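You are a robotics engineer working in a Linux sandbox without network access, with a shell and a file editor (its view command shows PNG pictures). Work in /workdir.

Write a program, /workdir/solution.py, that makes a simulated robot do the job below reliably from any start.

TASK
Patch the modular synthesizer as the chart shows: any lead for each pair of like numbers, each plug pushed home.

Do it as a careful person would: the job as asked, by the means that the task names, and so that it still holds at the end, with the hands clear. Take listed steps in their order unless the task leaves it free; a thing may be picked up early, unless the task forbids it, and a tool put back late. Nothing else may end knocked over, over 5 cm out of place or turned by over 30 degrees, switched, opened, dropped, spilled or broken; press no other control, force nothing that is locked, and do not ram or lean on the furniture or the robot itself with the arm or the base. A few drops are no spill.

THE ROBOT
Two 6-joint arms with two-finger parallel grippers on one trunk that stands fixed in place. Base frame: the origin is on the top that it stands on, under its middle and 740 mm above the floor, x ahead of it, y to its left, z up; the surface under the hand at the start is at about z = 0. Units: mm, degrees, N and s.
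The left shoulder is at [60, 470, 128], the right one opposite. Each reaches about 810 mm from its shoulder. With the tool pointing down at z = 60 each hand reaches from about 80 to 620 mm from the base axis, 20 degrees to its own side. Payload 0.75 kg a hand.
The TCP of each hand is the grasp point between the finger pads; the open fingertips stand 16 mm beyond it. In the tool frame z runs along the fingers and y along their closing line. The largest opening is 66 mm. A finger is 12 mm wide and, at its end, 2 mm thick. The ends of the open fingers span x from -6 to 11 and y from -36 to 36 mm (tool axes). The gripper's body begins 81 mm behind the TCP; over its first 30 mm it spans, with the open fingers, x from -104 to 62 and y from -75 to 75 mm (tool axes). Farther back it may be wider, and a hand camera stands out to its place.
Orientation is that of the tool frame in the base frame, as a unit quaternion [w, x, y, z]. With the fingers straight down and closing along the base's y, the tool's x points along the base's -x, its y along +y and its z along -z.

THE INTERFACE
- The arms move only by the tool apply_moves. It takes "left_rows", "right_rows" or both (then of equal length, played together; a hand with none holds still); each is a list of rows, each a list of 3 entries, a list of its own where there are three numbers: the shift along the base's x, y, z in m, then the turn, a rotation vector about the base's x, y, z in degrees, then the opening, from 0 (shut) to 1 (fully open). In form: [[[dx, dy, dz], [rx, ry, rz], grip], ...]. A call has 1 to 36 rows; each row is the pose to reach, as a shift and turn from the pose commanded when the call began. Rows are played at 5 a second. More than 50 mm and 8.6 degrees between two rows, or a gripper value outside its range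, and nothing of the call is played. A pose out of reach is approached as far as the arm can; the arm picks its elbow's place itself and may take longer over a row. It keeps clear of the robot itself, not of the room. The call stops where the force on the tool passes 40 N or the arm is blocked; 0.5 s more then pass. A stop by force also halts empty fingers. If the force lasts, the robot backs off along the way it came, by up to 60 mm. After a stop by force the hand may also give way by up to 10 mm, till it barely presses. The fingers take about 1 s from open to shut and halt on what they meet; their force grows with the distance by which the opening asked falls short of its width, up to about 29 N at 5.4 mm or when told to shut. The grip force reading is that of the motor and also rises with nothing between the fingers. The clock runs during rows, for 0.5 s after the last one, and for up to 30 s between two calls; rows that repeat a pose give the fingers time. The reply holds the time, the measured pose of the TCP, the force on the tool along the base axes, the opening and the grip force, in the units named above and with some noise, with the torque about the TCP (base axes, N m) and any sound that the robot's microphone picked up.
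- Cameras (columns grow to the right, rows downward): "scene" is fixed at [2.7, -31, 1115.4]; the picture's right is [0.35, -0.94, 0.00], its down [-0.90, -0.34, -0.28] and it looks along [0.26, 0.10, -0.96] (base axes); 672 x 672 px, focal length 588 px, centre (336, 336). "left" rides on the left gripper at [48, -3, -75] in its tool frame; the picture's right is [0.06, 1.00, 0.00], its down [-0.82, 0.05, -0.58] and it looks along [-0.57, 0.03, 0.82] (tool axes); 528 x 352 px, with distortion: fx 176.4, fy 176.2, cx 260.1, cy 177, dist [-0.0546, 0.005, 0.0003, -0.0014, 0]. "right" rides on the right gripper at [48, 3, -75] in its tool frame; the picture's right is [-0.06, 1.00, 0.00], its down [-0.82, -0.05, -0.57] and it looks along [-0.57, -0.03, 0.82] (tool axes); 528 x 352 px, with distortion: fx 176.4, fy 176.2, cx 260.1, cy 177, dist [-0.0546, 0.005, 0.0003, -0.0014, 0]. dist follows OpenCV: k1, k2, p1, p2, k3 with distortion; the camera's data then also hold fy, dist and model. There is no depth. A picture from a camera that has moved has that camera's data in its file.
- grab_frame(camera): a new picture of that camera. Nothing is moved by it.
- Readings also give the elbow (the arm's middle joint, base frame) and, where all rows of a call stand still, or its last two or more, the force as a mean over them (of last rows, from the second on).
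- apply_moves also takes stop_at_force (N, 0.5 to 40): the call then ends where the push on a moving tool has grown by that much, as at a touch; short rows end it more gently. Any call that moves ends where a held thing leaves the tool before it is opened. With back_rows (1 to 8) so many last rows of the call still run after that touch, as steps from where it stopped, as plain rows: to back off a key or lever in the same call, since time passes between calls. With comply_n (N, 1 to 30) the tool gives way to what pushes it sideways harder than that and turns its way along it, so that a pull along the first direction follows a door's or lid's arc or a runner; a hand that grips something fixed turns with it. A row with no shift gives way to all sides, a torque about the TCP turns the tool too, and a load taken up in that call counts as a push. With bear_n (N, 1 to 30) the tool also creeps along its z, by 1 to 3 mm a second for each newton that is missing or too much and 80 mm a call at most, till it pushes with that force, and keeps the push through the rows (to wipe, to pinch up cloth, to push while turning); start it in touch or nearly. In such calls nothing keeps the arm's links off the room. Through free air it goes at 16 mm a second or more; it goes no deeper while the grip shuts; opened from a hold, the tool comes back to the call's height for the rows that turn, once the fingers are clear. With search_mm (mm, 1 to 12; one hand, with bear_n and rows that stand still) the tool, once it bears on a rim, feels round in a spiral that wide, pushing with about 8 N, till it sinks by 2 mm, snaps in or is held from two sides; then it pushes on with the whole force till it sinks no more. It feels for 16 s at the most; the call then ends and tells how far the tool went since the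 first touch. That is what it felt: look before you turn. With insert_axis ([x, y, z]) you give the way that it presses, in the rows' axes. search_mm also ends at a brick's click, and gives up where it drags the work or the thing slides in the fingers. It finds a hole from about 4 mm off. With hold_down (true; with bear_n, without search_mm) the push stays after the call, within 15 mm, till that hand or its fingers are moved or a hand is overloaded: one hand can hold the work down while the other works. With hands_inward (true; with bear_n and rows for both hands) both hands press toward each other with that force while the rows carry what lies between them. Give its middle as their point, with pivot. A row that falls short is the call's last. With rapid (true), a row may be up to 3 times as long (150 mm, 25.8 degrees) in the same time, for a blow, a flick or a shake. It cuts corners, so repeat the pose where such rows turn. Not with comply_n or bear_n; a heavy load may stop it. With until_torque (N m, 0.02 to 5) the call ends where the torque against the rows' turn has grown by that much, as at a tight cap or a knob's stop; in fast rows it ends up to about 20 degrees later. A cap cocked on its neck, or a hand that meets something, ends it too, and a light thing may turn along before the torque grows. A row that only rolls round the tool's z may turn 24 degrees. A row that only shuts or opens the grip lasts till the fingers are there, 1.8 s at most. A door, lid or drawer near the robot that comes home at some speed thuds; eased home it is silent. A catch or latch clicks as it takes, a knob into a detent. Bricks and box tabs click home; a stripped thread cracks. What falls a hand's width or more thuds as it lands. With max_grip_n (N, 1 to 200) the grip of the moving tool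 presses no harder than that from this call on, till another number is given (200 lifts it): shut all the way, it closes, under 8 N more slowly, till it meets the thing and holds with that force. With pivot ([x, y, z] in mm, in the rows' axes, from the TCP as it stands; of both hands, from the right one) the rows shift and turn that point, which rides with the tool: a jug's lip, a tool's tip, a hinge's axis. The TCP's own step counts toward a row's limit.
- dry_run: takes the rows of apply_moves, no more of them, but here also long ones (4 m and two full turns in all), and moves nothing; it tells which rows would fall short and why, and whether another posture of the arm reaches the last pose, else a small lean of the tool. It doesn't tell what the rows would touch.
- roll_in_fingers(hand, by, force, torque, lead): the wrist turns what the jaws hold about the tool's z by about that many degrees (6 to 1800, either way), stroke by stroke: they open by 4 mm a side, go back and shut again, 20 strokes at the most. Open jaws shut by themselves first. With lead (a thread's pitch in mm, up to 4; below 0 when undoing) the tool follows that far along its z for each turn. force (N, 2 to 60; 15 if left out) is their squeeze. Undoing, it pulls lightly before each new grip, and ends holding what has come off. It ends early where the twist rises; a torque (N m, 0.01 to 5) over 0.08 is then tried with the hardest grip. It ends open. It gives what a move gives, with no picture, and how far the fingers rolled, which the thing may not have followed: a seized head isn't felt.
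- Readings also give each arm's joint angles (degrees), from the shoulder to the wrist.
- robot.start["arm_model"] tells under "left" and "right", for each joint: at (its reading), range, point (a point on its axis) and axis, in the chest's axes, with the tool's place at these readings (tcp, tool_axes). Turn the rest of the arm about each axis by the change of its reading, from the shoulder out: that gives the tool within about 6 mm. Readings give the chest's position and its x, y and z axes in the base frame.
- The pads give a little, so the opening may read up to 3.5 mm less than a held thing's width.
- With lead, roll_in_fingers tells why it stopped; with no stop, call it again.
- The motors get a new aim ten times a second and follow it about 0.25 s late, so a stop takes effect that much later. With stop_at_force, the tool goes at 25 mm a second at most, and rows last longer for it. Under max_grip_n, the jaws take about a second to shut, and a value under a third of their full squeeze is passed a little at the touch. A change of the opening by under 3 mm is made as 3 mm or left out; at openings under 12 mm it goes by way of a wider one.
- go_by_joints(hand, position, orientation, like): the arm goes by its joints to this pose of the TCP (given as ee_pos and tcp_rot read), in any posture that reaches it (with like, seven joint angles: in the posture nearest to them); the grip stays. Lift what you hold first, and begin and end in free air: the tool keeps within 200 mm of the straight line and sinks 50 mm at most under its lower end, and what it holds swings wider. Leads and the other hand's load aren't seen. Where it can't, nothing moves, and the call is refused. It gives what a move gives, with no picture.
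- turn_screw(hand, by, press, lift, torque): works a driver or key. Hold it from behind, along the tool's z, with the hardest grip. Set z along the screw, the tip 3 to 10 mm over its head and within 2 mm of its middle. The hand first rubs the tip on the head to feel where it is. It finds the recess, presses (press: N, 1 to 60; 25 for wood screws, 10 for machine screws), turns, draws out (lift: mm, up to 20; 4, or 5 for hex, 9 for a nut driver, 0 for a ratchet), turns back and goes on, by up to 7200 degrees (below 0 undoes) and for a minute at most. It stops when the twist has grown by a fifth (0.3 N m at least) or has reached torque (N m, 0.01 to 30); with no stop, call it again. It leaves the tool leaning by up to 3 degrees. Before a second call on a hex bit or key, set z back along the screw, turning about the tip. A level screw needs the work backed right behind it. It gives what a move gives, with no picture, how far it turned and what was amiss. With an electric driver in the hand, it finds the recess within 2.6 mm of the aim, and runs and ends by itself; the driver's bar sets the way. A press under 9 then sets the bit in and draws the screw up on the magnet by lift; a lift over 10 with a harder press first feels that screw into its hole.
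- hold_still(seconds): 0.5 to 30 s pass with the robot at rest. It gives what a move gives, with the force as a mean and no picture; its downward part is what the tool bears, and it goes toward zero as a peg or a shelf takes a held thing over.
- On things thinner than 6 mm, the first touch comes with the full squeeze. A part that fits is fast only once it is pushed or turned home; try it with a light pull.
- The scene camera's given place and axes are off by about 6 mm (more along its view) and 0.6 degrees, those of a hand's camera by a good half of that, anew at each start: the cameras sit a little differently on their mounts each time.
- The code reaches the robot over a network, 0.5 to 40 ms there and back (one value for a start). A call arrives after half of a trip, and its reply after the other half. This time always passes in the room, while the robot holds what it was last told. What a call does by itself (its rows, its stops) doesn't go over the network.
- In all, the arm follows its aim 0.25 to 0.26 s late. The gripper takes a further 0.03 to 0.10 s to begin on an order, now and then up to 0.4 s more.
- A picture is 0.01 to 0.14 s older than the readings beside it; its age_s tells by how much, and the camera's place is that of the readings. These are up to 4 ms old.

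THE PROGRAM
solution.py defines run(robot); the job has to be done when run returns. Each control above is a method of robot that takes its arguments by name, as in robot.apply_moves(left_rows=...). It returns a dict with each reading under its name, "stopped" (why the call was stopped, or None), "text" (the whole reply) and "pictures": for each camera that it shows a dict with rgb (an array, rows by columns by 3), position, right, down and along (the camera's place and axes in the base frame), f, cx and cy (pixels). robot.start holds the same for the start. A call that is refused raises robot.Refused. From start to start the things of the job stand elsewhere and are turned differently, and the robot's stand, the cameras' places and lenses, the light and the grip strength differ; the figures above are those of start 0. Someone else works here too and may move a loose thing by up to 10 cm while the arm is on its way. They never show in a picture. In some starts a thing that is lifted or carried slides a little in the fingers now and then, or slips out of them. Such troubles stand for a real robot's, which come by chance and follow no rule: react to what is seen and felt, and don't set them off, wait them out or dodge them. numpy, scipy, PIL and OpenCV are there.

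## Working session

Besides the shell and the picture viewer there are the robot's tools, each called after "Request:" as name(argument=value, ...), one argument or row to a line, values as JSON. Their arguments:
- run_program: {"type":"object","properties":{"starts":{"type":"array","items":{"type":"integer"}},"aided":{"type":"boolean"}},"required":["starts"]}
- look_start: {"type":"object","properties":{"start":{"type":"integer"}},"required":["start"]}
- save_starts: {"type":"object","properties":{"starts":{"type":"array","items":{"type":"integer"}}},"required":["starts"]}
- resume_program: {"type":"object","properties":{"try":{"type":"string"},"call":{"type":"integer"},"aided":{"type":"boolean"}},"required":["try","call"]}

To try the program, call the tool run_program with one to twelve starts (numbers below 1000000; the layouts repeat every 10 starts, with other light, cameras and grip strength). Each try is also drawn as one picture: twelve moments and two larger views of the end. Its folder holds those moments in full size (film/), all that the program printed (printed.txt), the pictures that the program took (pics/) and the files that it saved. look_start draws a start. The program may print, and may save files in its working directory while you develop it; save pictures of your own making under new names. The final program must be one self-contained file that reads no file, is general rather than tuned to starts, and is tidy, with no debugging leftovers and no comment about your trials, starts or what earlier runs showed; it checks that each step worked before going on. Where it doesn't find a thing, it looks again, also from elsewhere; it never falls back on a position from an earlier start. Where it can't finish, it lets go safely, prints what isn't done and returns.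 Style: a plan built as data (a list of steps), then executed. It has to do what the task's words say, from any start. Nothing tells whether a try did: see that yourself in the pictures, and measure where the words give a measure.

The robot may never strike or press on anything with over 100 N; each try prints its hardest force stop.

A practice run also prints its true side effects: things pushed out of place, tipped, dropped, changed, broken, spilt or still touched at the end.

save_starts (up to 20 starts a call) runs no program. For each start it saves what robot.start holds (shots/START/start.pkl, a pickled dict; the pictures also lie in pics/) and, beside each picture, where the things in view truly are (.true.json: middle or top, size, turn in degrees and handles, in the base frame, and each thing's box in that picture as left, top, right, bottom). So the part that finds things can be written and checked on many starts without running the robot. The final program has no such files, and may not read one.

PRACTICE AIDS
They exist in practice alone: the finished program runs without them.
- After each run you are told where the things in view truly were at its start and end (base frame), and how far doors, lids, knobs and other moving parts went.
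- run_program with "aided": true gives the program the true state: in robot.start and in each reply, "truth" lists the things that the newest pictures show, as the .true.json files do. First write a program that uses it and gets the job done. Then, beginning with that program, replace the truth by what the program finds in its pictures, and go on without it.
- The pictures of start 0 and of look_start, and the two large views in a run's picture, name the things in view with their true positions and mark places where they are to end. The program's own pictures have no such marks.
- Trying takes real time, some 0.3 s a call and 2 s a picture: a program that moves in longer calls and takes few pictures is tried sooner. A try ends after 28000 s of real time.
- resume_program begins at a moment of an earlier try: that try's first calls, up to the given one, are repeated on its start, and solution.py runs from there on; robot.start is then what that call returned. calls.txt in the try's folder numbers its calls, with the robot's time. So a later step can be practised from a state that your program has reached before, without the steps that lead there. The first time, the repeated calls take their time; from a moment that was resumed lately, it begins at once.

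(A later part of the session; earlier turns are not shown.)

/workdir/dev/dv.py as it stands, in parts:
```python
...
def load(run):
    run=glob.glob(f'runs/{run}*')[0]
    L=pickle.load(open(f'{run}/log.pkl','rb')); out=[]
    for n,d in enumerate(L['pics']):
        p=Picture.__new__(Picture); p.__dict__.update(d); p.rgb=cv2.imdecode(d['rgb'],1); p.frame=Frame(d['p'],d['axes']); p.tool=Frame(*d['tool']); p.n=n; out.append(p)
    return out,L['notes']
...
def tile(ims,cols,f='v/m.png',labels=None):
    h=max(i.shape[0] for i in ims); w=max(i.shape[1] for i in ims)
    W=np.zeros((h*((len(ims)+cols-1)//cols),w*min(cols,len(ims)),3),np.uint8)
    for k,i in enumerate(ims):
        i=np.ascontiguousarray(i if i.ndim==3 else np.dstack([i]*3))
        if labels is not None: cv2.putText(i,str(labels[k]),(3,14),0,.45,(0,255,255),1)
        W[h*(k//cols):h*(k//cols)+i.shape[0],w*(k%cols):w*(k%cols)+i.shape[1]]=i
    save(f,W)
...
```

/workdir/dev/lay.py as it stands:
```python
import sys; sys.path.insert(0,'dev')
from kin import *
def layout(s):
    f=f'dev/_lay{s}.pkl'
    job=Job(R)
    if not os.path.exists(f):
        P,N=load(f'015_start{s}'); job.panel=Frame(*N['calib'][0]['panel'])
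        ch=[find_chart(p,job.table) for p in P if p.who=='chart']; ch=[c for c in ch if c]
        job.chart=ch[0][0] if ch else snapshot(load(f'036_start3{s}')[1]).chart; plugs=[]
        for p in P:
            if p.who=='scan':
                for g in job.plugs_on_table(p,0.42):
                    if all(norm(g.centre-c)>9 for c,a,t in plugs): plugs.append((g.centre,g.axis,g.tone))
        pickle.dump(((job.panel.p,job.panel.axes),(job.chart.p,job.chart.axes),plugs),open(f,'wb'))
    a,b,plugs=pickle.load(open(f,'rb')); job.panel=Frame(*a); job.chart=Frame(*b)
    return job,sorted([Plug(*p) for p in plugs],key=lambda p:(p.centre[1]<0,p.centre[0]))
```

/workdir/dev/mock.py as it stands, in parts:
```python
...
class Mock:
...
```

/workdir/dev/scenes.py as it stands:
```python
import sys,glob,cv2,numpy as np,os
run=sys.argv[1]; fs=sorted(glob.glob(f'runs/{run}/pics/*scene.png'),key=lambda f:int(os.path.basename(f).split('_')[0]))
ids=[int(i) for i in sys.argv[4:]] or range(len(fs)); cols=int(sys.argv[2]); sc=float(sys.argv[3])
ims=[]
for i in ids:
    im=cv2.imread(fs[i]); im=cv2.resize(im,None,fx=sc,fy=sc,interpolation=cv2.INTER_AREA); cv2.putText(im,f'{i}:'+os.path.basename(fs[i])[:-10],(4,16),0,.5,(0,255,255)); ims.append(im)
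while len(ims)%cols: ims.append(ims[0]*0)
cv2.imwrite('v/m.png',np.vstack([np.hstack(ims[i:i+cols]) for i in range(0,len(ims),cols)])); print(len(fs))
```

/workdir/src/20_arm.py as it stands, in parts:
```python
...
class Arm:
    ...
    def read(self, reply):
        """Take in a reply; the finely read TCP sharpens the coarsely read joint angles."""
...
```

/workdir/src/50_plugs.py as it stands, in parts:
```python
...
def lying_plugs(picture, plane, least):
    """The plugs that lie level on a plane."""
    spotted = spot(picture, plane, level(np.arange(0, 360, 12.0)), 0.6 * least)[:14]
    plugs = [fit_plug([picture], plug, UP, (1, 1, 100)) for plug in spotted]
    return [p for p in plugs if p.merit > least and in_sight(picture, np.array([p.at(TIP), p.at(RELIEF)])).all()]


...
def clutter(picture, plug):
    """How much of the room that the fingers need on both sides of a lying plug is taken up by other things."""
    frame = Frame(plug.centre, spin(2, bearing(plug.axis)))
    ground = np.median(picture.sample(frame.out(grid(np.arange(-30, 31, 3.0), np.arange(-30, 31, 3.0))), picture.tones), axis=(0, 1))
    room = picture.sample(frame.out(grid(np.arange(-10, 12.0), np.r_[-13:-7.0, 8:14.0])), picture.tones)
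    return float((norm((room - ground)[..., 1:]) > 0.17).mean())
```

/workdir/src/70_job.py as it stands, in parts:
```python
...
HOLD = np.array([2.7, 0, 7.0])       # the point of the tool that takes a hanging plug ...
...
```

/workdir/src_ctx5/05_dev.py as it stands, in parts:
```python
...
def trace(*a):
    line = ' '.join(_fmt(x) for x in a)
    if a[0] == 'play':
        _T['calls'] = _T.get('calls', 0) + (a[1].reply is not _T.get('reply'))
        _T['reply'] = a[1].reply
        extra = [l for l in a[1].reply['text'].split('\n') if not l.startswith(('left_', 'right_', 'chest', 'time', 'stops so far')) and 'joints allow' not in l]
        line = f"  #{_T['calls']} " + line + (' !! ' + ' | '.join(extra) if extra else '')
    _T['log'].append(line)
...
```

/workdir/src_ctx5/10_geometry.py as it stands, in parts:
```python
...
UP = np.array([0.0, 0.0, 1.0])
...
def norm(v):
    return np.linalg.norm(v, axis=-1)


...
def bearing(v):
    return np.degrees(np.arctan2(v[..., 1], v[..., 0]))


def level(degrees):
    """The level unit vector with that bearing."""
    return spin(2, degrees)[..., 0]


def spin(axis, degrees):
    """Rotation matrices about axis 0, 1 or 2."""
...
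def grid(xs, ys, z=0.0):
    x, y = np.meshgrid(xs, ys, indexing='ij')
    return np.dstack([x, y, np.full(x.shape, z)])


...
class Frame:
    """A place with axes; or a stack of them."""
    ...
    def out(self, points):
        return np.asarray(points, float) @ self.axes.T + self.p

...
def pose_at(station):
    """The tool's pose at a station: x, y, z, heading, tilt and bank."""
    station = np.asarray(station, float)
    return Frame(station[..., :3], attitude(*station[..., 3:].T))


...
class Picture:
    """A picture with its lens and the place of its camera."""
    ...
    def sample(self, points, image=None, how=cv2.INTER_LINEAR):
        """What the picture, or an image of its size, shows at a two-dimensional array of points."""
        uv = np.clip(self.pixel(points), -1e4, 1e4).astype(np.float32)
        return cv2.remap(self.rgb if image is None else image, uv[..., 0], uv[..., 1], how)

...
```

View /workdir/v/m.png

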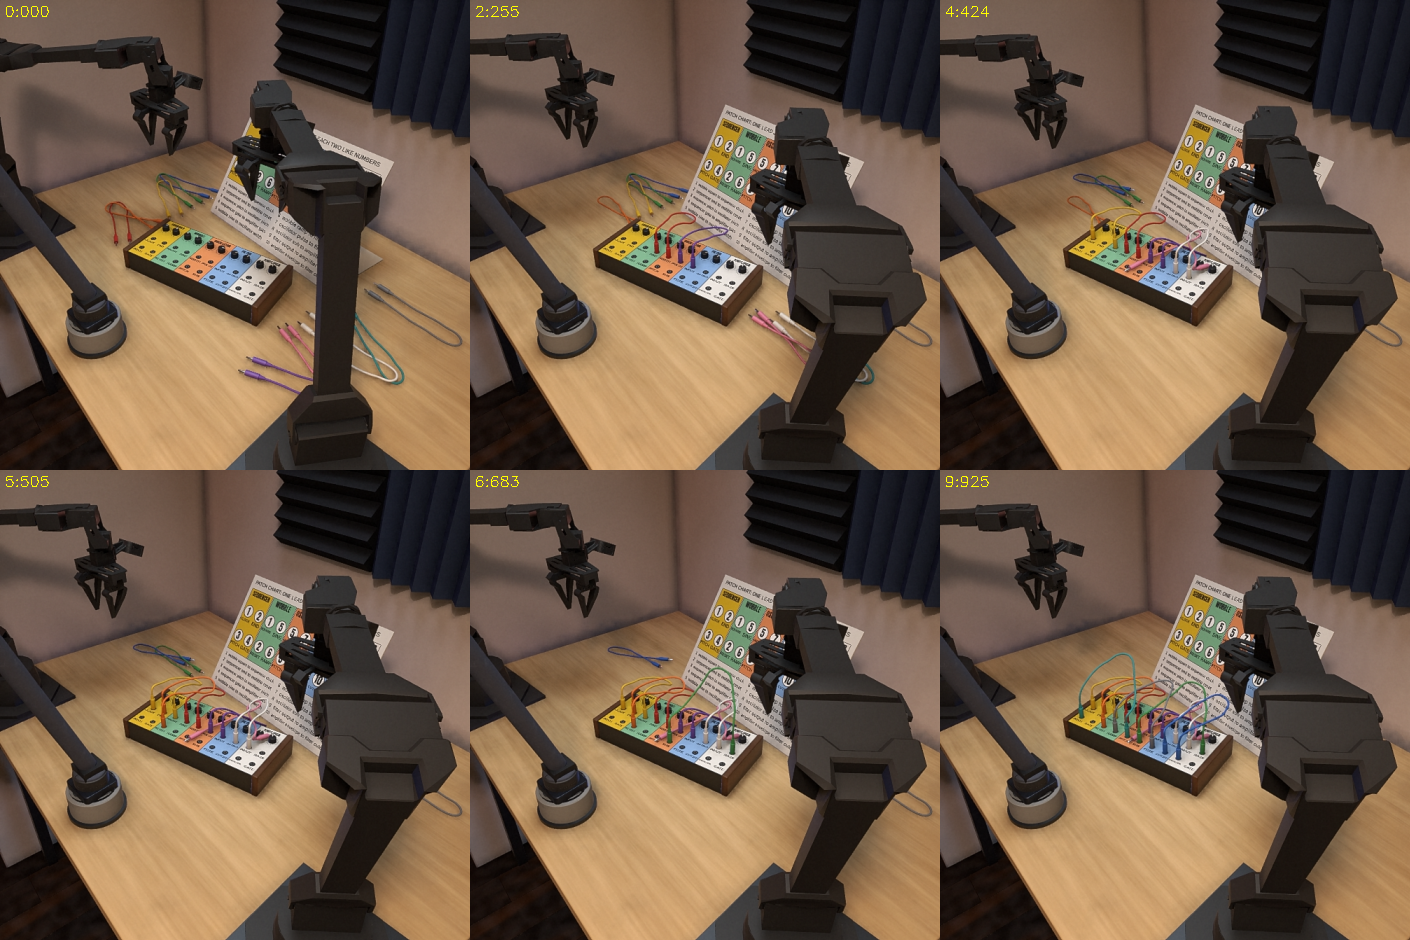

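```bash
cd /workdir && awk '/SNAP 223/,/SNAP 310/' runs/041_start45/trace.txt | grep -E ' pic |^plugs|^hang|^shut|^aside' | cut -c1-130 | tr '\n' ';'; cat dev/dv.py | head -50
```

```text
  #225 pic 52 right search;plugs [305.24, -277.1, 0.59];  #228 pic 53 right pick;shut 10.60;  #242 pic 54 left watch;  #243 pic 55 left watch;  #244 pic 56 left watch;hanging 0.54 0.65 [-14.76, -14.3, -11.03];hanging 0.34 0.66 [14.92, -3.88, -20.82];hanging 0.46 0.59 [-19.82, -14.07, -10.54];  #246 pic 57 left watch;  #247 pic 58 left watch;  #248 pic 59 left watch;hanging 0.60 0.66 [-8.37, -9.56, -2.49];hanging 0.59 0.65 [-8.43, -10.41, -3.18];hanging 0.61 0.67 [-8.33, -8.22, -1.8];hangs [-19.27, 14.09, 5.19] [0.83, -2.77] 20.55 0.08 0.81 ;  #252 pic 60 left watch;  #253 pic 61 left watch;  #254 pic 62 left watch;hanging 0.46 0.55 [-14.31, -15.81, -11.35];hanging 0.35 0.41 [-11.16, -17.43, -13.73];hanging 0.49 0.58 [-15.37, -16.47, -11.26];  #256 pic 63 left watch;  #257 pic 64 left watch;  #258 pic 65 left watch;hanging 0.71 0.77 [-1.17, -4.76, -2.29];hanging 0.73 0.79 [-1.16, -4.86, -2.24];hanging 0.74 0.79 [-1.19, -5.22, -2.74];hangs [-19.28, -3.41, -3.46] [0.99, -2.19] 1.83 0.13 0.16 ;shut 9.90;  #264 pic 66 left look_at_holds;  #266 pic 67 right look_at_holds;aside right 0.61 [4.75, -1.91] 52.38 -1.83;aside left 0.59 [0.16, 0.18] 53.15 0.45;  #268 pic 68 left check_panel;  #271 pic 69 right plug_in;  #291 pic 70 left plug_in;import glob, pickle, sys, os
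for _f in ['src/05_dev.py']+sorted(glob.glob('src/[1-9]*.py')): exec(compile(open(_f).read(),_f,'exec'))
np.set_printoptions(precision=2,suppress=True,linewidth=200)
def load(run):
    run=glob.glob(f'runs/{run}*')[0]
    L=pickle.load(open(f'{run}/log.pkl','rb')); out=[]
    for n,d in enumerate(L['pics']):
        p=Picture.__new__(Picture); p.__dict__.update(d); p.rgb=cv2.imdecode(d['rgb'],1); p.frame=Frame(d['p'],d['axes']); p.tool=Frame(*d['tool']); p.n=n; out.append(p)
    return out,L['notes']
def save(f,im): cv2.imwrite(f,im[...,::-1] if im.ndim==3 else im)
def tile(ims,cols,f='v/m.png',labels=None):
    h=max(i.shape[0] for i in ims); w=max(i.shape[1] for i in ims)
    W=np.zeros((h*((len(ims)+cols-1)//cols),w*min(cols,len(ims)),3),np.uint8)
    for k,i in enumerate(ims):
        i=np.ascontiguousarray(i if i.ndim==3 else np.dstack([i]*3))
        if labels is not None: cv2.putText(i,str(labels[k]),(3,14),0,.45,(0,255,255),1)
        W[h*(k//cols):h*(k//cols)+i.shape[0],w*(k%cols):w*(k%cols)+i.shape[1]]=i
    save(f,W)
def zoom(im,s): return cv2.resize(im,None,fx=s,fy=s,interpolation=cv2.INTER_CUBIC if s>1 else cv2.INTER_AREA)
def upright(p,J,w=22,lo=-8,hi=62,st=.14):
    d=unit((J-p.frame.p)*[1,1,0]); s=np.cross(d,UP)
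    zs=np.arange(hi,lo,-st); xs=np.arange(-w,w,st)
    im=p.sample(J+zs[:,None,None]*UP+xs[None,:,None]*s,how=cv2.INTER_CUBIC)
    im=np.ascontiguousarray((255*(im/255.)**.55).astype(np.uint8))
    for z in range(0,hi,5): cv2.line(im,(0,int((hi-z)/st)),(8 if z%10 else 16,int((hi-z)/st)),(255,0,0))
    return im
def snapshot(N,call=None):
    class J: pass
    j=J(); j.arms={'left':'left','right':'right'}
    s=[s for s in N['snap'] if call is None or s[0]<=call][-1]
    j.__dict__.update(_unpack(s[2],j)[0]); j.models=_unpack(s[2],j)[1]; return j
def marked(p,pts,crop=(60,210,185,335),s=4):
    im=zoom(p.rgb[crop[0]:crop[1],crop[2]:crop[3]],s)
    for group,col in zip(pts,[(0,255,255),(255,255,0),(255,0,255),(0,255,0)]):
        for uv in p.pixel(np.array(group).reshape(-1,3)): cv2.circle(im,tuple(np.round(((uv-[crop[2],crop[0]])+.5)*s-.5).astype(int).tolist()),1,col,-1)
    return im[::-1,::-1]
if __name__=='__main__':
    os.path.exists("v/m.png") and os.remove("v/m.png")
    P,N=load(sys.argv[1]); mode,cols,sc=sys.argv[2],int(sys.argv[3]),float(sys.argv[4]); ids=[]
    for a in sys.argv[5:]:
        if a[0].isalpha(): ids+=[p.n for p in P if p.who==a]
        elif '-' in a: x,y=a.split('-'); ids+=list(range(int(x),min(int(y)+1,len(P))))
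        else: ids.append(int(a))
    crop={'f':np.s_[:,:],'h':np.s_[:230,70:450],'c':np.s_[60:210,185:335]}[mode]
    tile([zoom(P[i].rgb[crop][::-1,::-1],sc) for i in ids],cols,labels=[f'{i} {P[i].side[0]} {P[i].who}' for i in ids])
```

```bash
cd /workdir && python3 dev/dv.py 041_start45 f 3 1 52 53 54 57 66 68
```

```text
(no output)
```

View /workdir/v/m.png

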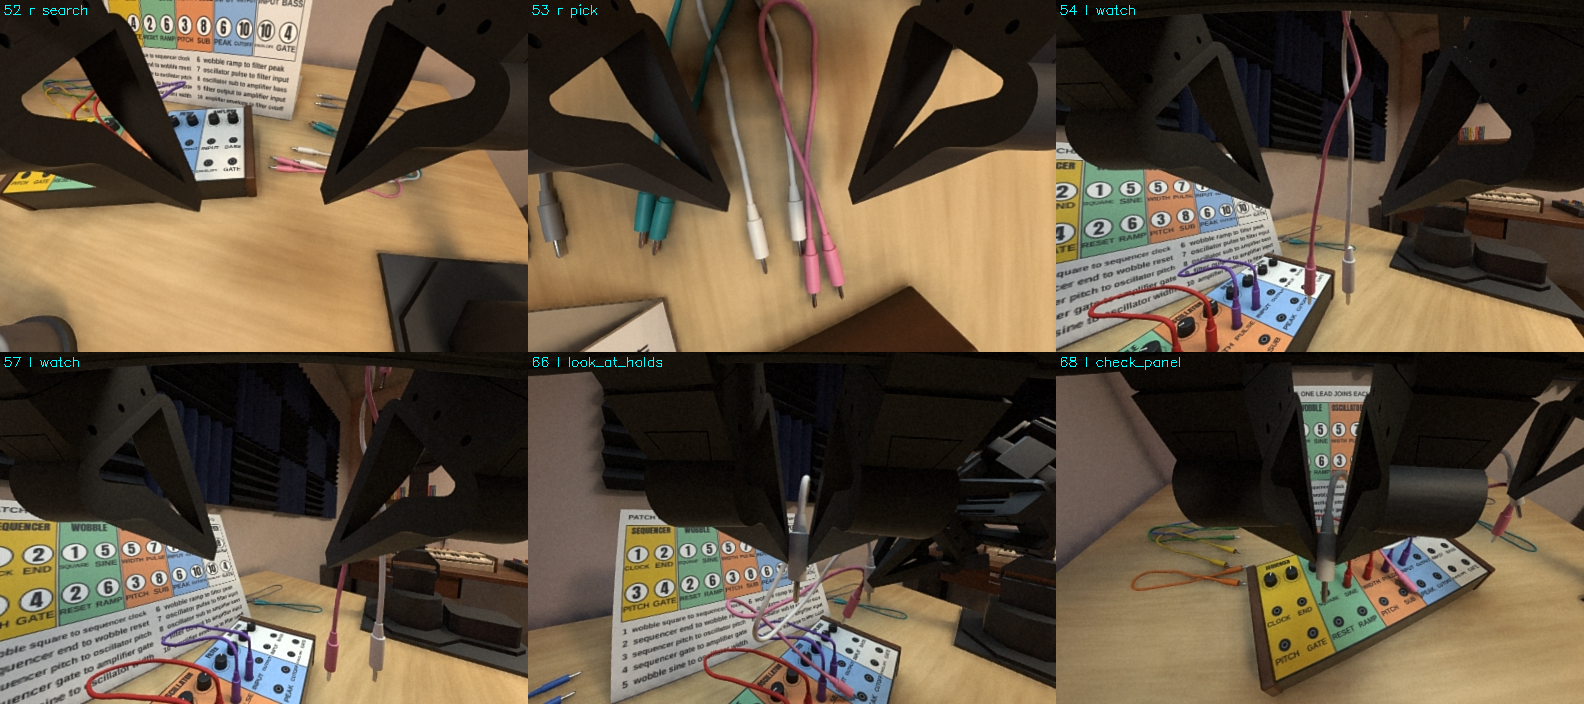

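```bash
cd /workdir && cat > dev/t53.py <<'EOF'
import sys,re; sys.path.insert(0,'dev')
from dv import *
rows=[]; ims=[]; labs=[]
for d in sorted(glob.glob(f'runs/{sys.argv[1]}*')):
    run=d[5:]; P,N=load(run); L=open(d+'/trace.txt').read().split('\n'); out=[]
    for i,l in enumerate(L):
        if re.match(r'pick \d',l):
            n=int([x for x in L[i-3:i] if ' pic ' in x][-1].split()[2]); c=np.array(eval(re.findall(r'\[.*?\]',l)[0]))
            w=[x for x in L[i+1:i+30] if x.startswith(('shut','pick'))]
            w=w[0][5:] if w and w[0].startswith('shut') else '-'
            around=grid(np.arange(-8,9,2.),np.arange(-8,9,2.),c[2])+c*[1,1,0]
            around=grid(np.arange(-36,37,2.),np.arange(-36,37,2.),c[2])+c*[1,1,0]
            ps=lying_plugs(P[n],around,.3)
            if not ps: continue
            p=min(ps,key=lambda p:norm(p.centre-c)); cl=clutter(P[n],p)
            out.append(f'{w}/{cl:.2f}')
            if cl>.03:
                fr=Frame(p.centre,spin(2,bearing(p.axis))); ims.append(P[n].sample(fr.out(grid(np.arange(-50,40,.4),np.arange(-35,35,.4))))); labs.append(f'{run[-2:]} {w} {cl:.2f}')
    print(run,*out)
tile(ims,8,labels=labs)
EOF
python3 dev/t53.py 041
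```

```text
041_start40 9.00/0.00 8.60/0.00 9.00/0.00 8.60/0.00 8.60/0.00 9.00/0.00 8.60/0.00 8.60/0.00 8.60/0.00 8.60/0.00
041_start41 8.90/0.00 8.90/0.00 9.10/0.00 9.10/0.00 8.90/0.00 9.10/0.00 8.60/0.00 9.10/0.00 8.60/0.00 9.10/0.00
041_start42 9.10/0.00 8.60/0.00 8.60/0.00 8.90/0.00 9.10/0.00 9.10/0.23 8.60/0.00 8.60/0.00 8.90/0.00 9.10/0.00
041_start43 9.00/0.00 8.80/0.00 -/0.00 8.80/0.00 -/0.00 8.80/0.00 -/0.00 8.80/0.00 8.80/0.00 8.80/0.00 8.80/0.00 8.80/0.00 -/0.00 2.20/0.00 8.80/0.00
041_start44 9.20/0.00 8.90/0.00 8.90/0.00 9.20/0.00 8.90/0.00 8.90/0.01 9.20/0.00 9.20/0.00 8.90/0.00 8.90/0.00
041_start45 9.10/0.00 8.70/0.00 10.60/0.20 8.70/0.00 9.10/0.00 9.10/0.00 8.70/0.00 9.10/0.05 8.70/0.27
041_start46 9.10/0.00 8.70/0.00 9.10/0.00 8.70/0.00 9.10/0.00 9.10/0.00 9.10/0.02 8.70/0.00 8.70/0.00 8.70/0.00
041_start47 8.70/0.00 8.70/0.01 8.70/0.00 8.70/0.00 9.10/0.00 8.70/0.00 9.10/0.02 8.70/0.00 8.70/0.00 9.10/0.00
041_start48 8.70/0.00 9.10/0.00 8.70/0.00 8.70/0.00 8.70/0.00 9.10/0.00 8.70/0.38 8.70/0.00 8.70/0.00 9.10/0.00
041_start49 8.90/0.00 9.10/0.00 8.70/0.00 8.70/0.00 8.70/0.00 9.10/0.00 9.10/0.00 8.90/0.00 8.70/0.00 8.70/0.00
```

View /workdir/v/m.png

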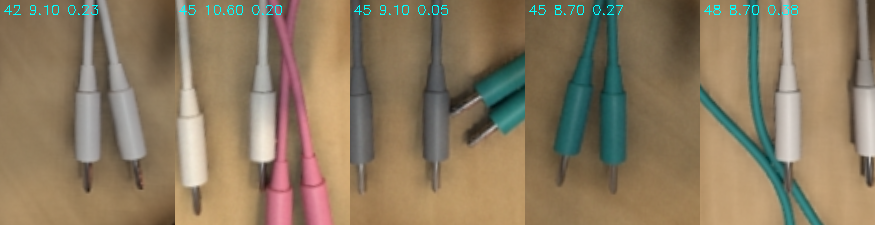

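```bash
cd /workdir && grep -n 'SNAP.*done' runs/041_start48/trace.txt | tr '\n' ' '; a=$(grep -n 'SNAP.*done' runs/041_start48/trace.txt | sed -n 6p | cut -d: -f1); b=$(grep -n 'SNAP.*done' runs/041_start48/trace.txt | sed -n 7p | cut -d: -f1); sed -n "$a,${b}p" runs/041_start48/trace.txt | grep -E '^(pick|shut|hangs|settle|SETB|SNAP|aside|ANEW|no route)| pic .*(pick|holds)' | cut -c1-170
cat > /tmp/t.py <<'EOF'
import sys; sys.path.insert(0,'dev')
from dv import *
ims=[]
for n in range(10):
    s=pickle.load(open(f'shots/{n}/start.pkl','rb')); p=Picture(s['pictures']['scene'])
    im=np.ascontiguousarray(p.sample(grid(np.arange(850,-200,-4.),np.arange(750,-750,-4.))))
    for x in (0,600,700): cv2.line(im,(0,(850-x)//4),(400,(850-x)//4),(0,255,255))
    for y in (-600,600): cv2.line(im,((750-y)//4,0),((750-y)//4,400),(0,255,255))
    ims.append(im)
tile(ims,4,labels=range(10))
EOF
python3 /tmp/t.py
```

```text
267:SNAP 175 done 443:SNAP 288 done 564:SNAP 363 done 699:SNAP 447 done 823:SNAP 524 done 954:SNAP 605 done 1253:SNAP 788 done 1392:SNAP 872 done 1524:SNAP 954 done 1859:SNAP 1150 done SNAP 605 done
  #612 pic 107 right pick
pick 0.79 [356.95, -206.53, 1.24] [359.43, -204.39, 1.25] [-100.87, -38.0, 0.0]
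shut 8.70
hangs [7.16, -0.27, -0.48] [-2.33, 0.1] 0.02 1.07 0.14 
settle [-0.19, -1.08, 1.93]
settle [0.02, -0.5, -0.89]
shut 4.20
SETBACK take_other_end 6 the fingers have missed the hanging plug
SNAP 641 recovered
hangs [2.62, 22.43, 2.97] [0.8, -0.77] 19.65 0.19 7.78 
hangs [7.64, -4.57, -3.7] [-5.24, 1.57] 0.36 0.01 0.25 T whi [2, -1, 0] z148 tilt 2/5
settle [1.31, 1.7, 0.56]
settle [2.31, -3.31, 3.59]
settle [-0.66, 2.82, -5.19]
settle [-1.11, 0.27, 0.89]
shut 2.30
SETBACK take_other_end 6 the fingers have missed the hanging plug
SNAP 674 recovered
hangs [7.58, -1.25, -4.12] [-5.24, 1.25] 0.04 0.01 0.31 
settle [-1.29, 0.64, 0.48]
shut 1.50
SETBACK take_other_end 6 the fingers have missed the hanging plug
SNAP 694 recovered
hangs [6.64, 7.6, -1.02] [1.13, -1.5] 19.78 0.01 4.10 
hangs [2.01, 26.22, 4.73] [-1.37, -0.5] 20.54 0.07 8.94 
hangs [9.9, -3.79, -3.42] [-1.99, 1.93] 0.11 0.18 0.16 
settle [-0.44, -1.81, 0.82]
settle [0.29, 0.38, -1.46]
shut 9.50
SNAP 729 one
  #732 pic 150 left look_at_holds
  #734 pic 151 right look_at_holds
aside right 0.68 [7.77, -3.04] 58.15 -1.88
aside left 0.67 [4.69, 0.04] 52.74 5.32
SNAP 734 both
SNAP 770 half
SNAP 788 done
```

View /workdir/v/m.png

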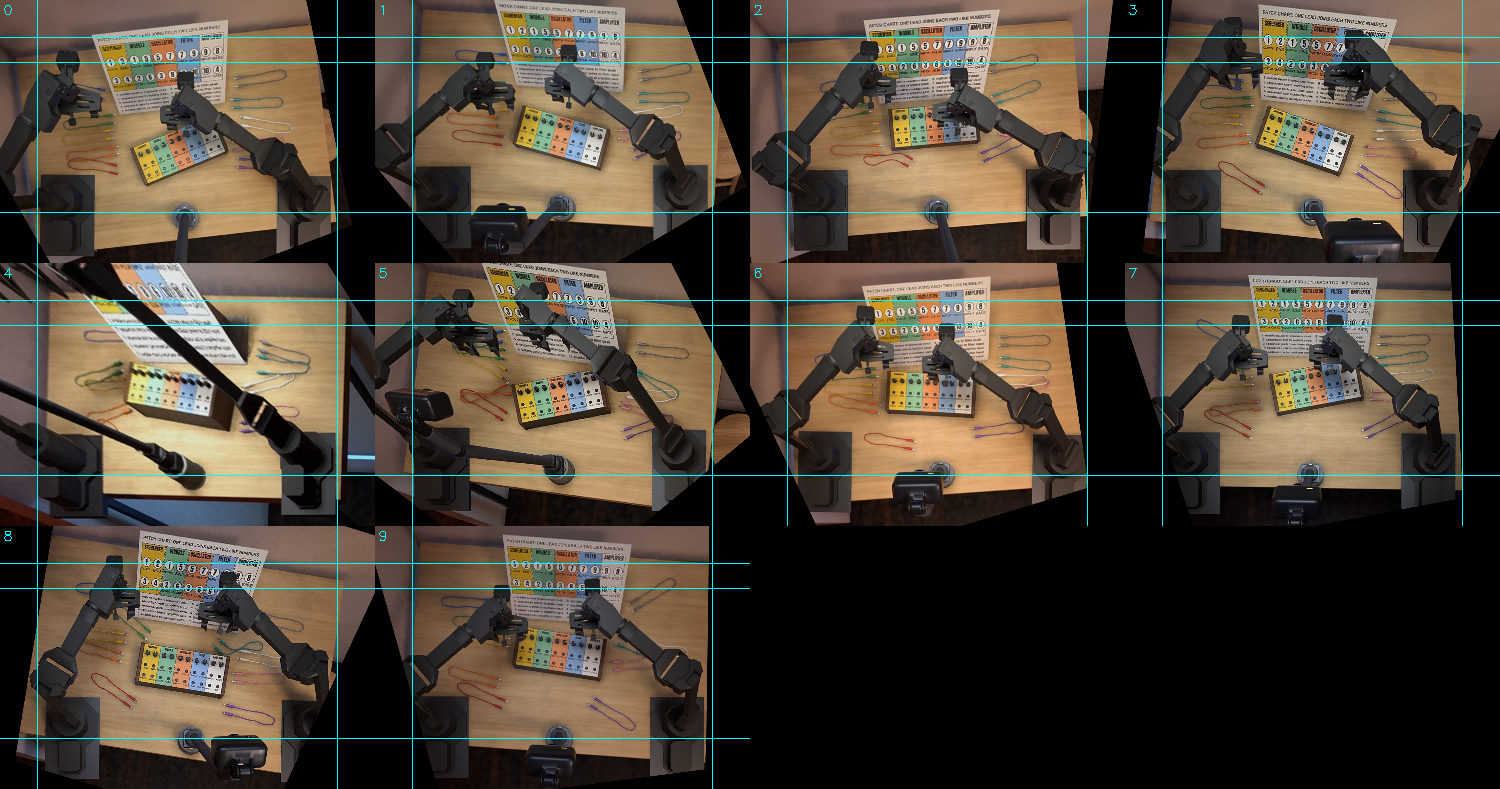

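```bash
cd /workdir && cat > dev/t54.py <<'EOF'
import sys,re,glob,numpy as np
rows=[]
for d in sorted(sum([glob.glob(f'runs/{a}*') for a in sys.argv[1:]],[])):
    L=open(d+'/trace.txt').read().split('\n')
    for i,l in enumerate(L):
        if l.startswith('shut') and any(x.startswith('settle') for x in L[i-3:i]):
            pl=[x for x in L[i-3:i] if ' play ' in x][-1]; side=pl.split()[2]; st=eval(re.findall(r'\[.*?\]',pl)[0]); w=float(l[5:])
            a=[x for x in L[i:i+30] if x.startswith('aside '+side)]
            o=eval(re.findall(r'\[.*?\]',a[0])[0]) if a and w>7 else [99,99]; sl=float(a[0].split()[-2]) if a and w>7 else 0
            rows.append((st[4],st[5],w,*o,sl,int(d.split('start')[1])%100))
R=np.array(sorted(rows)); np.set_printoptions(precision=1,suppress=True,linewidth=200)
for lo,hi in ((0,45),(45,49),(49,51),(51,53),(53,55),(55,58),(58,90)):
    r=R[(R[:,0]>=lo)&(R[:,0]<hi)]; print(lo,hi,len(r),'out',np.sort(r[:,3]).round().astype(int).tolist(),'slant',r[r[:,5]>0,5].mean().round(1),r[r[:,5]>0,5].std().round(1))
print(R[R[:,3]>4])
EOF
python3 dev/t54.py 041; grep -E ' pic .*watch' runs/041_start48/trace.txt | awk '{print $1,$3}' | awk -F'[# ]' '$2>612 && $2<729' | tr '\n' ' '
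```

```text
0 45 1 out [2] slant 54.2 0.0
45 49 4 out [0, 3, 99, 99] slant 57.6 3.8
49 51 2 out [4, 99] slant 50.5 0.0
51 53 32 out [-2, -2, -2, -2, -2, -1, -1, -1, -1, 0, 0, 0, 0, 0, 0, 0, 0, 0, 0, 0, 1, 1, 1, 1, 1, 1, 2, 2, 2, 2, 3, 5] slant 52.4 1.4
53 55 56 out [-3, -3, -2, -2, -2, -2, -2, -1, -1, -1, -1, -1, -1, -1, -1, -1, -1, -1, -1, -1, -1, 0, 0, 0, 0, 0, 0, 0, 0, 0, 0, 0, 0, 0, 0, 0, 0, 0, 0, 0, 0, 0, 0, 1, 1, 1, 1, 1, 1, 2, 2, 2, 2, 3, 6, 8] slant 53.9 1.6
55 58 6 out [0, 0, 1, 1, 3, 3] slant 54.8 1.0
58 90 2 out [0, 1] slant 53.2 0.5
[[47.5  1.4  1.5 99.  99.   0.  48. ]
 [47.9  1.6  2.3 99.  99.   0.  48. ]
 [50.4  0.1  4.2 99.  99.   0.  48. ]
 [50.9 -1.3  8.9  4.1  0.4 50.5 41. ]
 [51.1  1.9  9.5  4.7  0.  52.7 48. ]
 [53.5 -1.3  9.7  7.5  1.5 51.3 49. ]
 [53.6  1.   9.1  5.5  0.7 50.7 49. ]]
#625 108 #626 109 #627 110 #629 111 #630 112 #631 113 #646 114 #647 115 #648 116 #650 117 #651 118 #652 119 #656 120 #657 121 #658 122 #660 123 #661 124 #662 125 #679 126 #680 127 #681 128 #683 129 #684 130 #685 131 #699 132 #700 133 #701 134 #703 135 #704 136 #705 137 #709 138 #710 139 #711 140 #713 141 #714 142 #715 143 #719 144 #720 145 #721 146 #723 147 #724 148 #725 149 
```

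```bash
cd /workdir && cat > dev/t55.py <<'EOF'
import sys,re; sys.path.insert(0,'dev')
from dv import *
ims=[];labs=[]
for run in sys.argv[1:]:
    P,N=load(run); L=open(f'runs/{run}/trace.txt').read().split('\n')
    for i,l in enumerate(L):
        if l.startswith('shut') and any(x.startswith('settle') for x in L[i-3:i]):
            pl=[x for x in L[i-3:i] if ' play ' in x][-1]; side=pl.split()[2]; st=eval(re.findall(r'\[.*?\]',pl)[0]); w=float(l[5:])
            a=[x for x in L[i:i+30] if x.startswith('aside '+side)]
            o=eval(re.findall(r'\[.*?\]',a[0])[0])[0] if a and w>7 else 99
            n=int([x for x in L[i-30:i] if ' pic ' in x][-1].split()[2]); p=P[n]
            T=pose_at(st); c=T.out(HOLD); h=level(st[3])
            g=c+np.arange(200,-40,-.7)[:,None,None]*UP+np.arange(-50,50,.7)[None,:,None]*h
            im=np.ascontiguousarray((255*(p.sample(g)/255.)**.6).astype(np.uint8))
            pts=T.out([[-104,0,-135],[-104,0,-85],[-30,0,-85],HOLD])-c
            cv2.polylines(im,[np.c_[(pts@h+50)/.7,(200-pts[:,2])/.7].round().astype(np.int32)],False,(0,255,255))
            ims.append(im); labs.append(f'{run[-2:]} t{st[4]:.0f} o{o:.0f}')
tile(ims,12,labels=labs)
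EOF
python3 dev/t55.py 041_start48 041_start49
```

```text
(no output)
```

View /workdir/v/m.png

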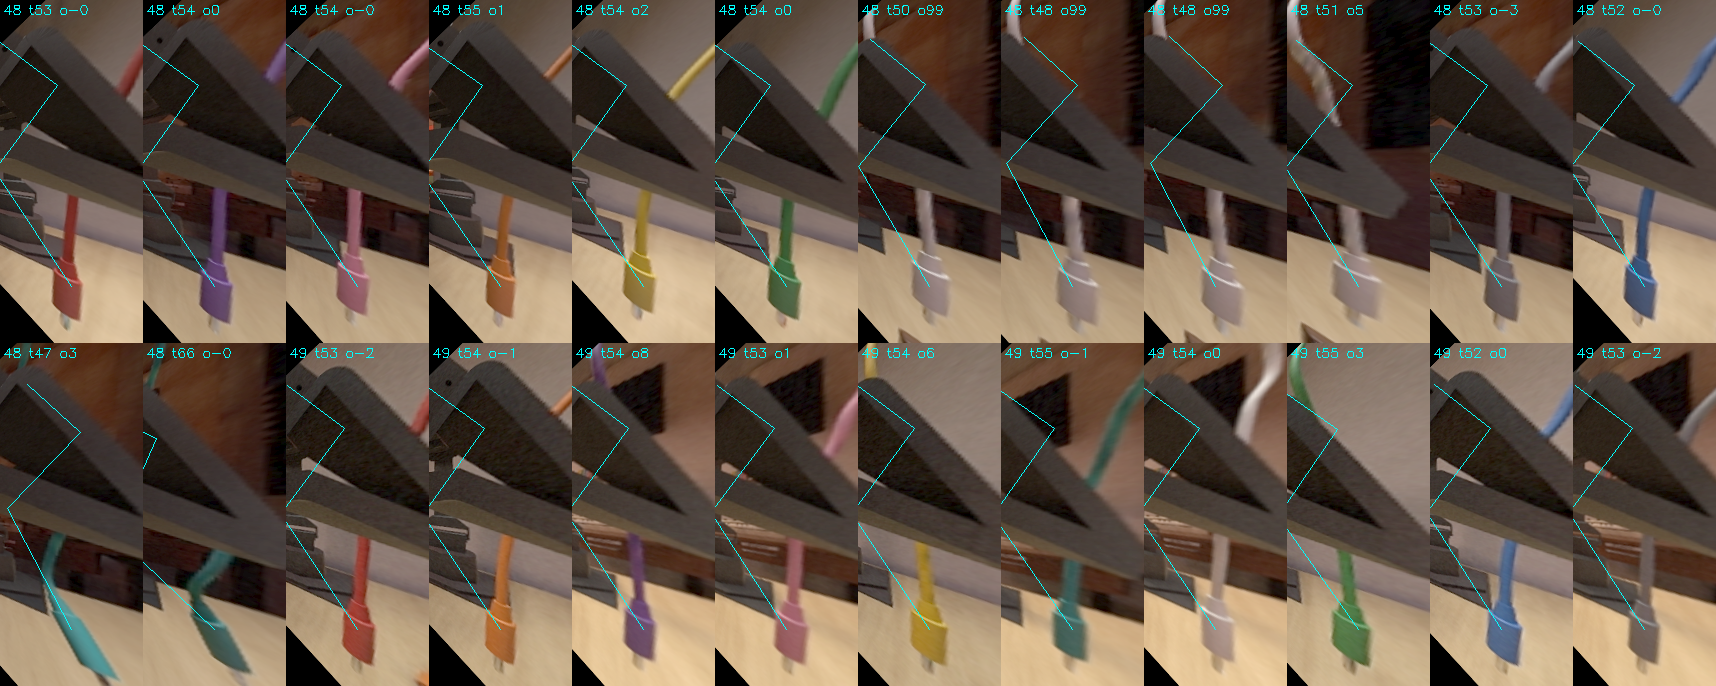

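```bash
cd /workdir && grep -E '^(pick|shut|down|SNAP.*done)|!! right' runs/041_start43/trace.txt | grep -v '^shut [89]' | sed -E 's/ F .*!!.*\(/ (/' | cut -c1-170; python3 dev/scenes.py 041_start43 3 0.7 0 7 9
```

```text
pick 0.62 [81.97, 217.47, 2.78] [82.46, 218.28, 2.78] [57.95, -38.0, 0.0]
down left t=90.4 at [84.8, 228.9, 14.0, 57.3, -37.9, 0.7] F [-1.1, 6.1, 9.4] w 18.5 [0.97, 3.68, 1.53]
SNAP 135 done
pick 0.48 [273.25, 265.89, 2.78] [274.06, 266.75, 2.78] [100.27, -38.0, 0.0]
down left t=194.2 at [270.3, 277.0, 13.3, 98.6, -37.4, 0.4] F [-2.6, 4.2, 8.7] w 18.9 [1.16, 1.27, 0.9]
SNAP 213 done
  #223 play right t=297.5 at [140.1, -217.8, 40.7, 241.1, -45.0, -19.2] (row 17: the arm would meet the robot's body; short by 9.0 mm and 3.0 degrees)
pick 0.83 [145.07, -189.03, 2.78] [145.73, -189.82, 2.78] [237.96, -43.0, -20.0]
pick 0.56 [220.85, -231.58, 2.78] [224.41, -232.31, 2.78] [-94.72, -38.0, 0.0]
down right t=318.4 at [221.1, -242.5, 13.3, -92.6, -37.7, -0.6] F [-3.6, -4.3, 7.9] w 19.1 [0.64, 0.72, 0.89]
SNAP 310 done
  #318 play right t=421.2 at [139.1, -216.3, 42.4, 240.9, -45.1, -18.9] (row 17: the arm would meet the robot's body; short by 11.0 mm and 3.0 degrees)
pick 0.83 [145.35, -189.19, 2.78] [145.74, -189.63, 2.78] [237.88, -43.0, -20.0]
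pick 0.88 [286.45, -267.97, 2.78] [290.57, -269.78, 2.78] [-91.48, -38.0, 0.0]
down right t=440.0 at [285.4, -277.5, 13.4, -89.6, -38.0, -0.4] F [-4.0, -3.0, 7.5] w 18.7 [-0.68, -1.09, 1.03]
SNAP 421 done
  #429 play right t=559.1 at [139.0, -215.7, 41.4, 240.4, -45.1, -19.0] (row 17: the arm would meet the robot's body; short by 10.0 mm and 3.0 degrees)
pick 0.83 [145.13, -189.06, 2.78] [145.39, -189.87, 2.78] [237.67, -43.0, -20.0]
pick 0.51 [347.58, 300.7, 2.78] [348.69, 301.4, 2.78] [85.46, -38.0, 0.0]
down left t=581.6 at [347.8, 311.3, 13.5, 85.8, -37.9, 0.5] F [-3.0, 1.6, 5.9] w 18.9 [0.31, 0.57, 1.08]
SNAP 515 done
pick 0.79 [420.78, 253.38, 2.78] [422.56, 254.02, 2.78] [93.14, -38.0, 0.0]
down left t=681.6 at [420.0, 263.9, 13.2, 91.5, -37.9, 0.1] F [-4.6, 4.4, 8.9] w 18.9 [0.31, 0.52, 0.74]
SNAP 607 done
pick 0.80 [363.5, -276.14, 2.78] [364.68, -276.43, 2.78] [-100.41, -38.0, 0.0]
down right t=795.8 at [361.3, -286.1, 13.2, -99.9, -38.0, -0.3] F [-2.6, -1.0, 7.1] w 19.1 [-0.06, -0.46, 0.83]
  #660 play right t=852.8 at [179.2, -57.6, 76.9, -14.3, 56.4, -0.2] (row 1: the arm would meet the robot's body; short by 9.0 mm and 1.0 degrees)
  #661 play right t=854.0 at [179.2, -57.5, 76.6, -14.3, 56.5, -0.2] (row 3: the arm would meet the robot's body; short by 4.0 mm and 0.0 degrees)
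  #662 play right t=855.3 at [179.5, -57.0, 73.4, -14.2, 56.1, -0.3] (row 4: the arm would meet the robot's body; short by 9.0 mm and 1.0 degrees) | heard: snap
  #665 play right t=857.9 at [175.6, -45.9, 95.2, -13.4, 57.2, 1.5] (row 1: the arm would meet the robot's body; short by 12.0 mm and 1.0 degrees)
SNAP 690 done
pick 0.82 [488.88, 291.58, 2.78] [490.87, 291.92, 2.78] [82.16, -38.0, 0.0]
down left t=901.4 at [488.8, 300.9, 13.1, 80.2, -38.3, 0.3] F [-2.6, -0.1, 5.0] w 18.7 [-1.1, 1.59, 0.71]
SNAP 769 done
pick 0.76 [443.01, -311.51, 2.78] [446.78, -310.92, 2.78] [-93.02, -38.0, 0.0]
down right t=1006.7 at [441.8, -321.8, 13.3, -92.3, -37.9, -0.3] F [-6.3, -1.7, 7.6] w 18.9 [0.05, -0.8, 0.88]
SNAP 855 done
  #879 play right t=1144.0 at [138.2, -216.6, 41.7, 240.3, -44.4, -19.1] (row 17: the arm would meet the robot's body; short by 6.0 mm and 2.0 degrees)
pick 0.82 [145.15, -189.12, 2.78] [145.83, -190.16, 2.78] [237.58, -43.0, -20.0]
pick 0.98 [157.94, -231.65, -0.22] [167.94, -219.65, -0.22] [60.0, 0.0, 0.0]
down right t=1195.8 at [155.4, -237.6, 14.8, 60.2, -0.7, -0.0] F [-2.8, -4.1, 10.3] w 18.7 [-0.1, -0.74, 1.01]
shut 2.20
pick 0.82 [264.98, -250.11, 2.78] [265.65, -250.13, 2.78] [-109.97, -38.0, 0.0]
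down right t=1226.8 at [261.0, -259.6, 13.3, -110.8, -37.7, -0.4] F [-1.0, -1.2, 5.2] w 19.4 [0.01, -0.45, 0.91]
SNAP 1005 done
12
```

View /workdir/v/m.png

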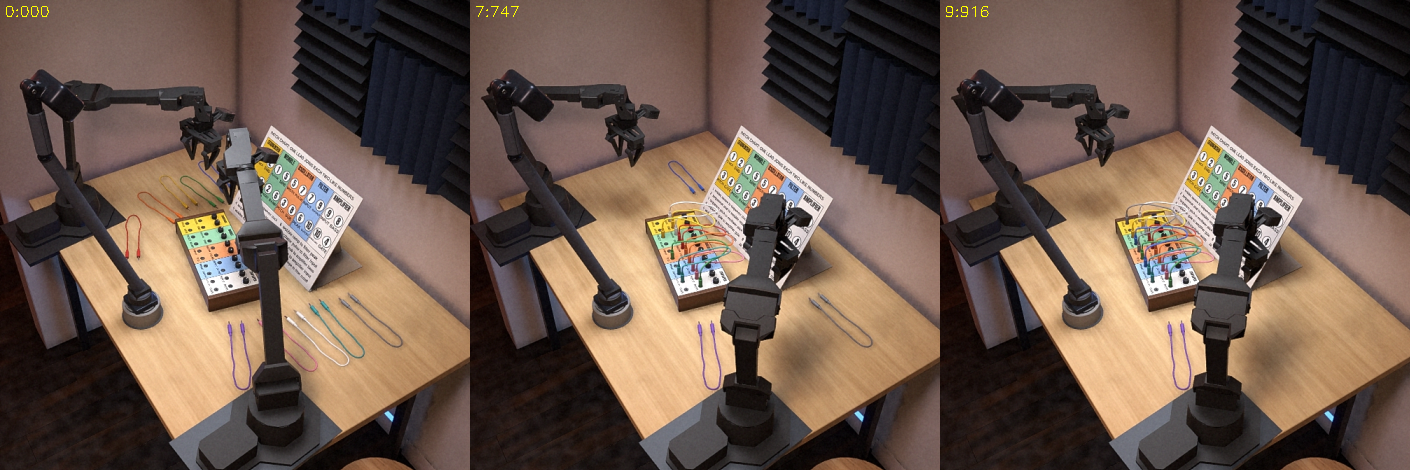

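```bash
cd /workdir && cat > /tmp/t.py <<'EOF'
import sys,re; sys.path.insert(0,'dev')
from mock import *
R=Mock(0,0,0); m=R.m; print(m['left'].hand)
rows=[]
for d in sorted(glob.glob('runs/03[3-9]*')+glob.glob('runs/04*')):
    if not os.path.exists(d+'/trace.txt'): continue
    L=open(d+'/trace.txt').read().split('\n')
    for i,l in enumerate(L):
        if l.startswith('push 19'):
            pl=L[i-1]; side=pl.split()[2]; st=eval(re.findall(r'\[.*?\]',pl)[0]); w=pose_at(st).out([0,0,-m[side].hand])
            rows.append((round(norm(w[:2])),d[5:],side,w.round().tolist(),st[3],any('body' in x for x in L[i-3:i+3])))
for r in sorted(rows)[:14]: print(*r)
print([r for r in rows if r[-1]])
EOF
python3 /tmp/t.py
```

```text
199.7352748014231
24 041_start43 right [18.0, -16.0, 187.0] -14.3 True
33 037_start33 right [28.0, -17.0, 189.0] -14.4 False
35 041_start40 left [35.0, -2.0, 188.0] 17.4 False
40 035_start0 left [40.0, 1.0, 200.0] 17.3 False
40 037_start30 left [40.0, 0.0, 195.0] 17.2 False
44 037_start30 right [43.0, 9.0, 193.0] 27.5 False
45 041_start40 right [44.0, 9.0, 197.0] 27.5 False
47 041_start48 left [47.0, 2.0, 193.0] -13.3 False
49 041_start43 right [14.0, -47.0, 193.0] -14.4 False
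51 037_start33 right [18.0, -47.0, 188.0] -14.5 False
52 041_start48 right [50.0, 11.0, 194.0] -3.5 False
54 040_start871238 left [54.0, 2.0, 197.0] -13.3 False
54 041_start45 right [53.0, 9.0, 183.0] 16.0 False
55 040_start871238 right [54.0, 12.0, 202.0] -3.2 False
[(24, '041_start43', 'right', [18.0, -16.0, 187.0], -14.3, True)]
```

```bash
cd /workdir && a=$(grep -n 'SNAP.*done' runs/041_start48/trace.txt | sed -n 9p | cut -d: -f1); tail -n +$a runs/041_start48/trace.txt | grep -E '^(pick|shut|hangs|SETB|SNAP|aside|ANEW|no route)' | cut -c1-130; grep -E '^pick' runs/041_start42/trace.txt | cut -c1-100 | sed -n '5,11p';  python3 dev/scenes.py 041_start48 3 0.7 0 7 9
```

```text
SNAP 954 done
pick 0.96 [359.41, -264.97, -1.75] [359.41, -258.97, -1.75] [90.0, 0.0, 0.0]
shut 2.30
pick 0.78 [339.45, -296.19, 1.25] [342.85, -298.18, 1.25] [-42.5, -38.0, 0.0]
shut 9.10
hangs [20.44, -24.5, 18.82] [-10.97, 27.8] 0.13 0.20 0.05 
hangs [-1.69, 0.6, -1.25] [-9.42, 27.61] 0.03 0.38 0.50 
shut 9.50
SNAP 1053 one
aside right 0.59 [5.68, -3.56] 52.23 -0.82
aside left 0.64 [2.96, 1.47] 61.38 0.55
aside right 0.65 [5.2, -3.4] 54.01 -2.20
aside left 0.62 [2.99, 1.35] 61.08 0.76
ANEW left
hangs [18.12, -27.6, 17.74] [12.26, 7.03] 0.07 0.10 0.04 
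hangs [-0.79, 3.18, 0.61] [13.42, 7.99] 3.81 0.07 0.14 
hangs [-0.08, 2.38, -0.57] [12.44, 8.66] 2.19 0.07 0.09 
shut 9.50
SNAP 1101 one
aside right 0.62 [4.82, -3.98] 53.38 -2.25
aside left 0.58 [-0.13, 3.26] 52.63 1.66
SNAP 1106 both
SNAP 1130 half
SNAP 1150 done
pick None None [348.72, 245.35, 3.96] [100.56, -38.0, -0.0]
pick 0.80 [307.8, -270.02, 3.95] [309.89, -271.03, 3.96] [-103.89, -38.0, 0.0]
pick 0.82 [365.88, -212.46, 3.96] [368.38, -211.79, 3.96] [-120.62, -38.0, 0.0]
pick 0.82 [518.36, 282.55, 3.96] [519.76, 281.57, 3.96] [100.44, -38.0, 0.0]
pick 0.83 [439.59, -250.31, 3.96] [440.66, -249.6, 3.96] [-70.33, -38.0, 0.0]
pick 0.70 [562.9, -232.52, 3.95] [567.49, -227.08, 3.96] [-79.15, -38.0, 0.0]
pick None None [347.86, 248.89, 3.96] [100.75, -38.0, 0.0]
15
```

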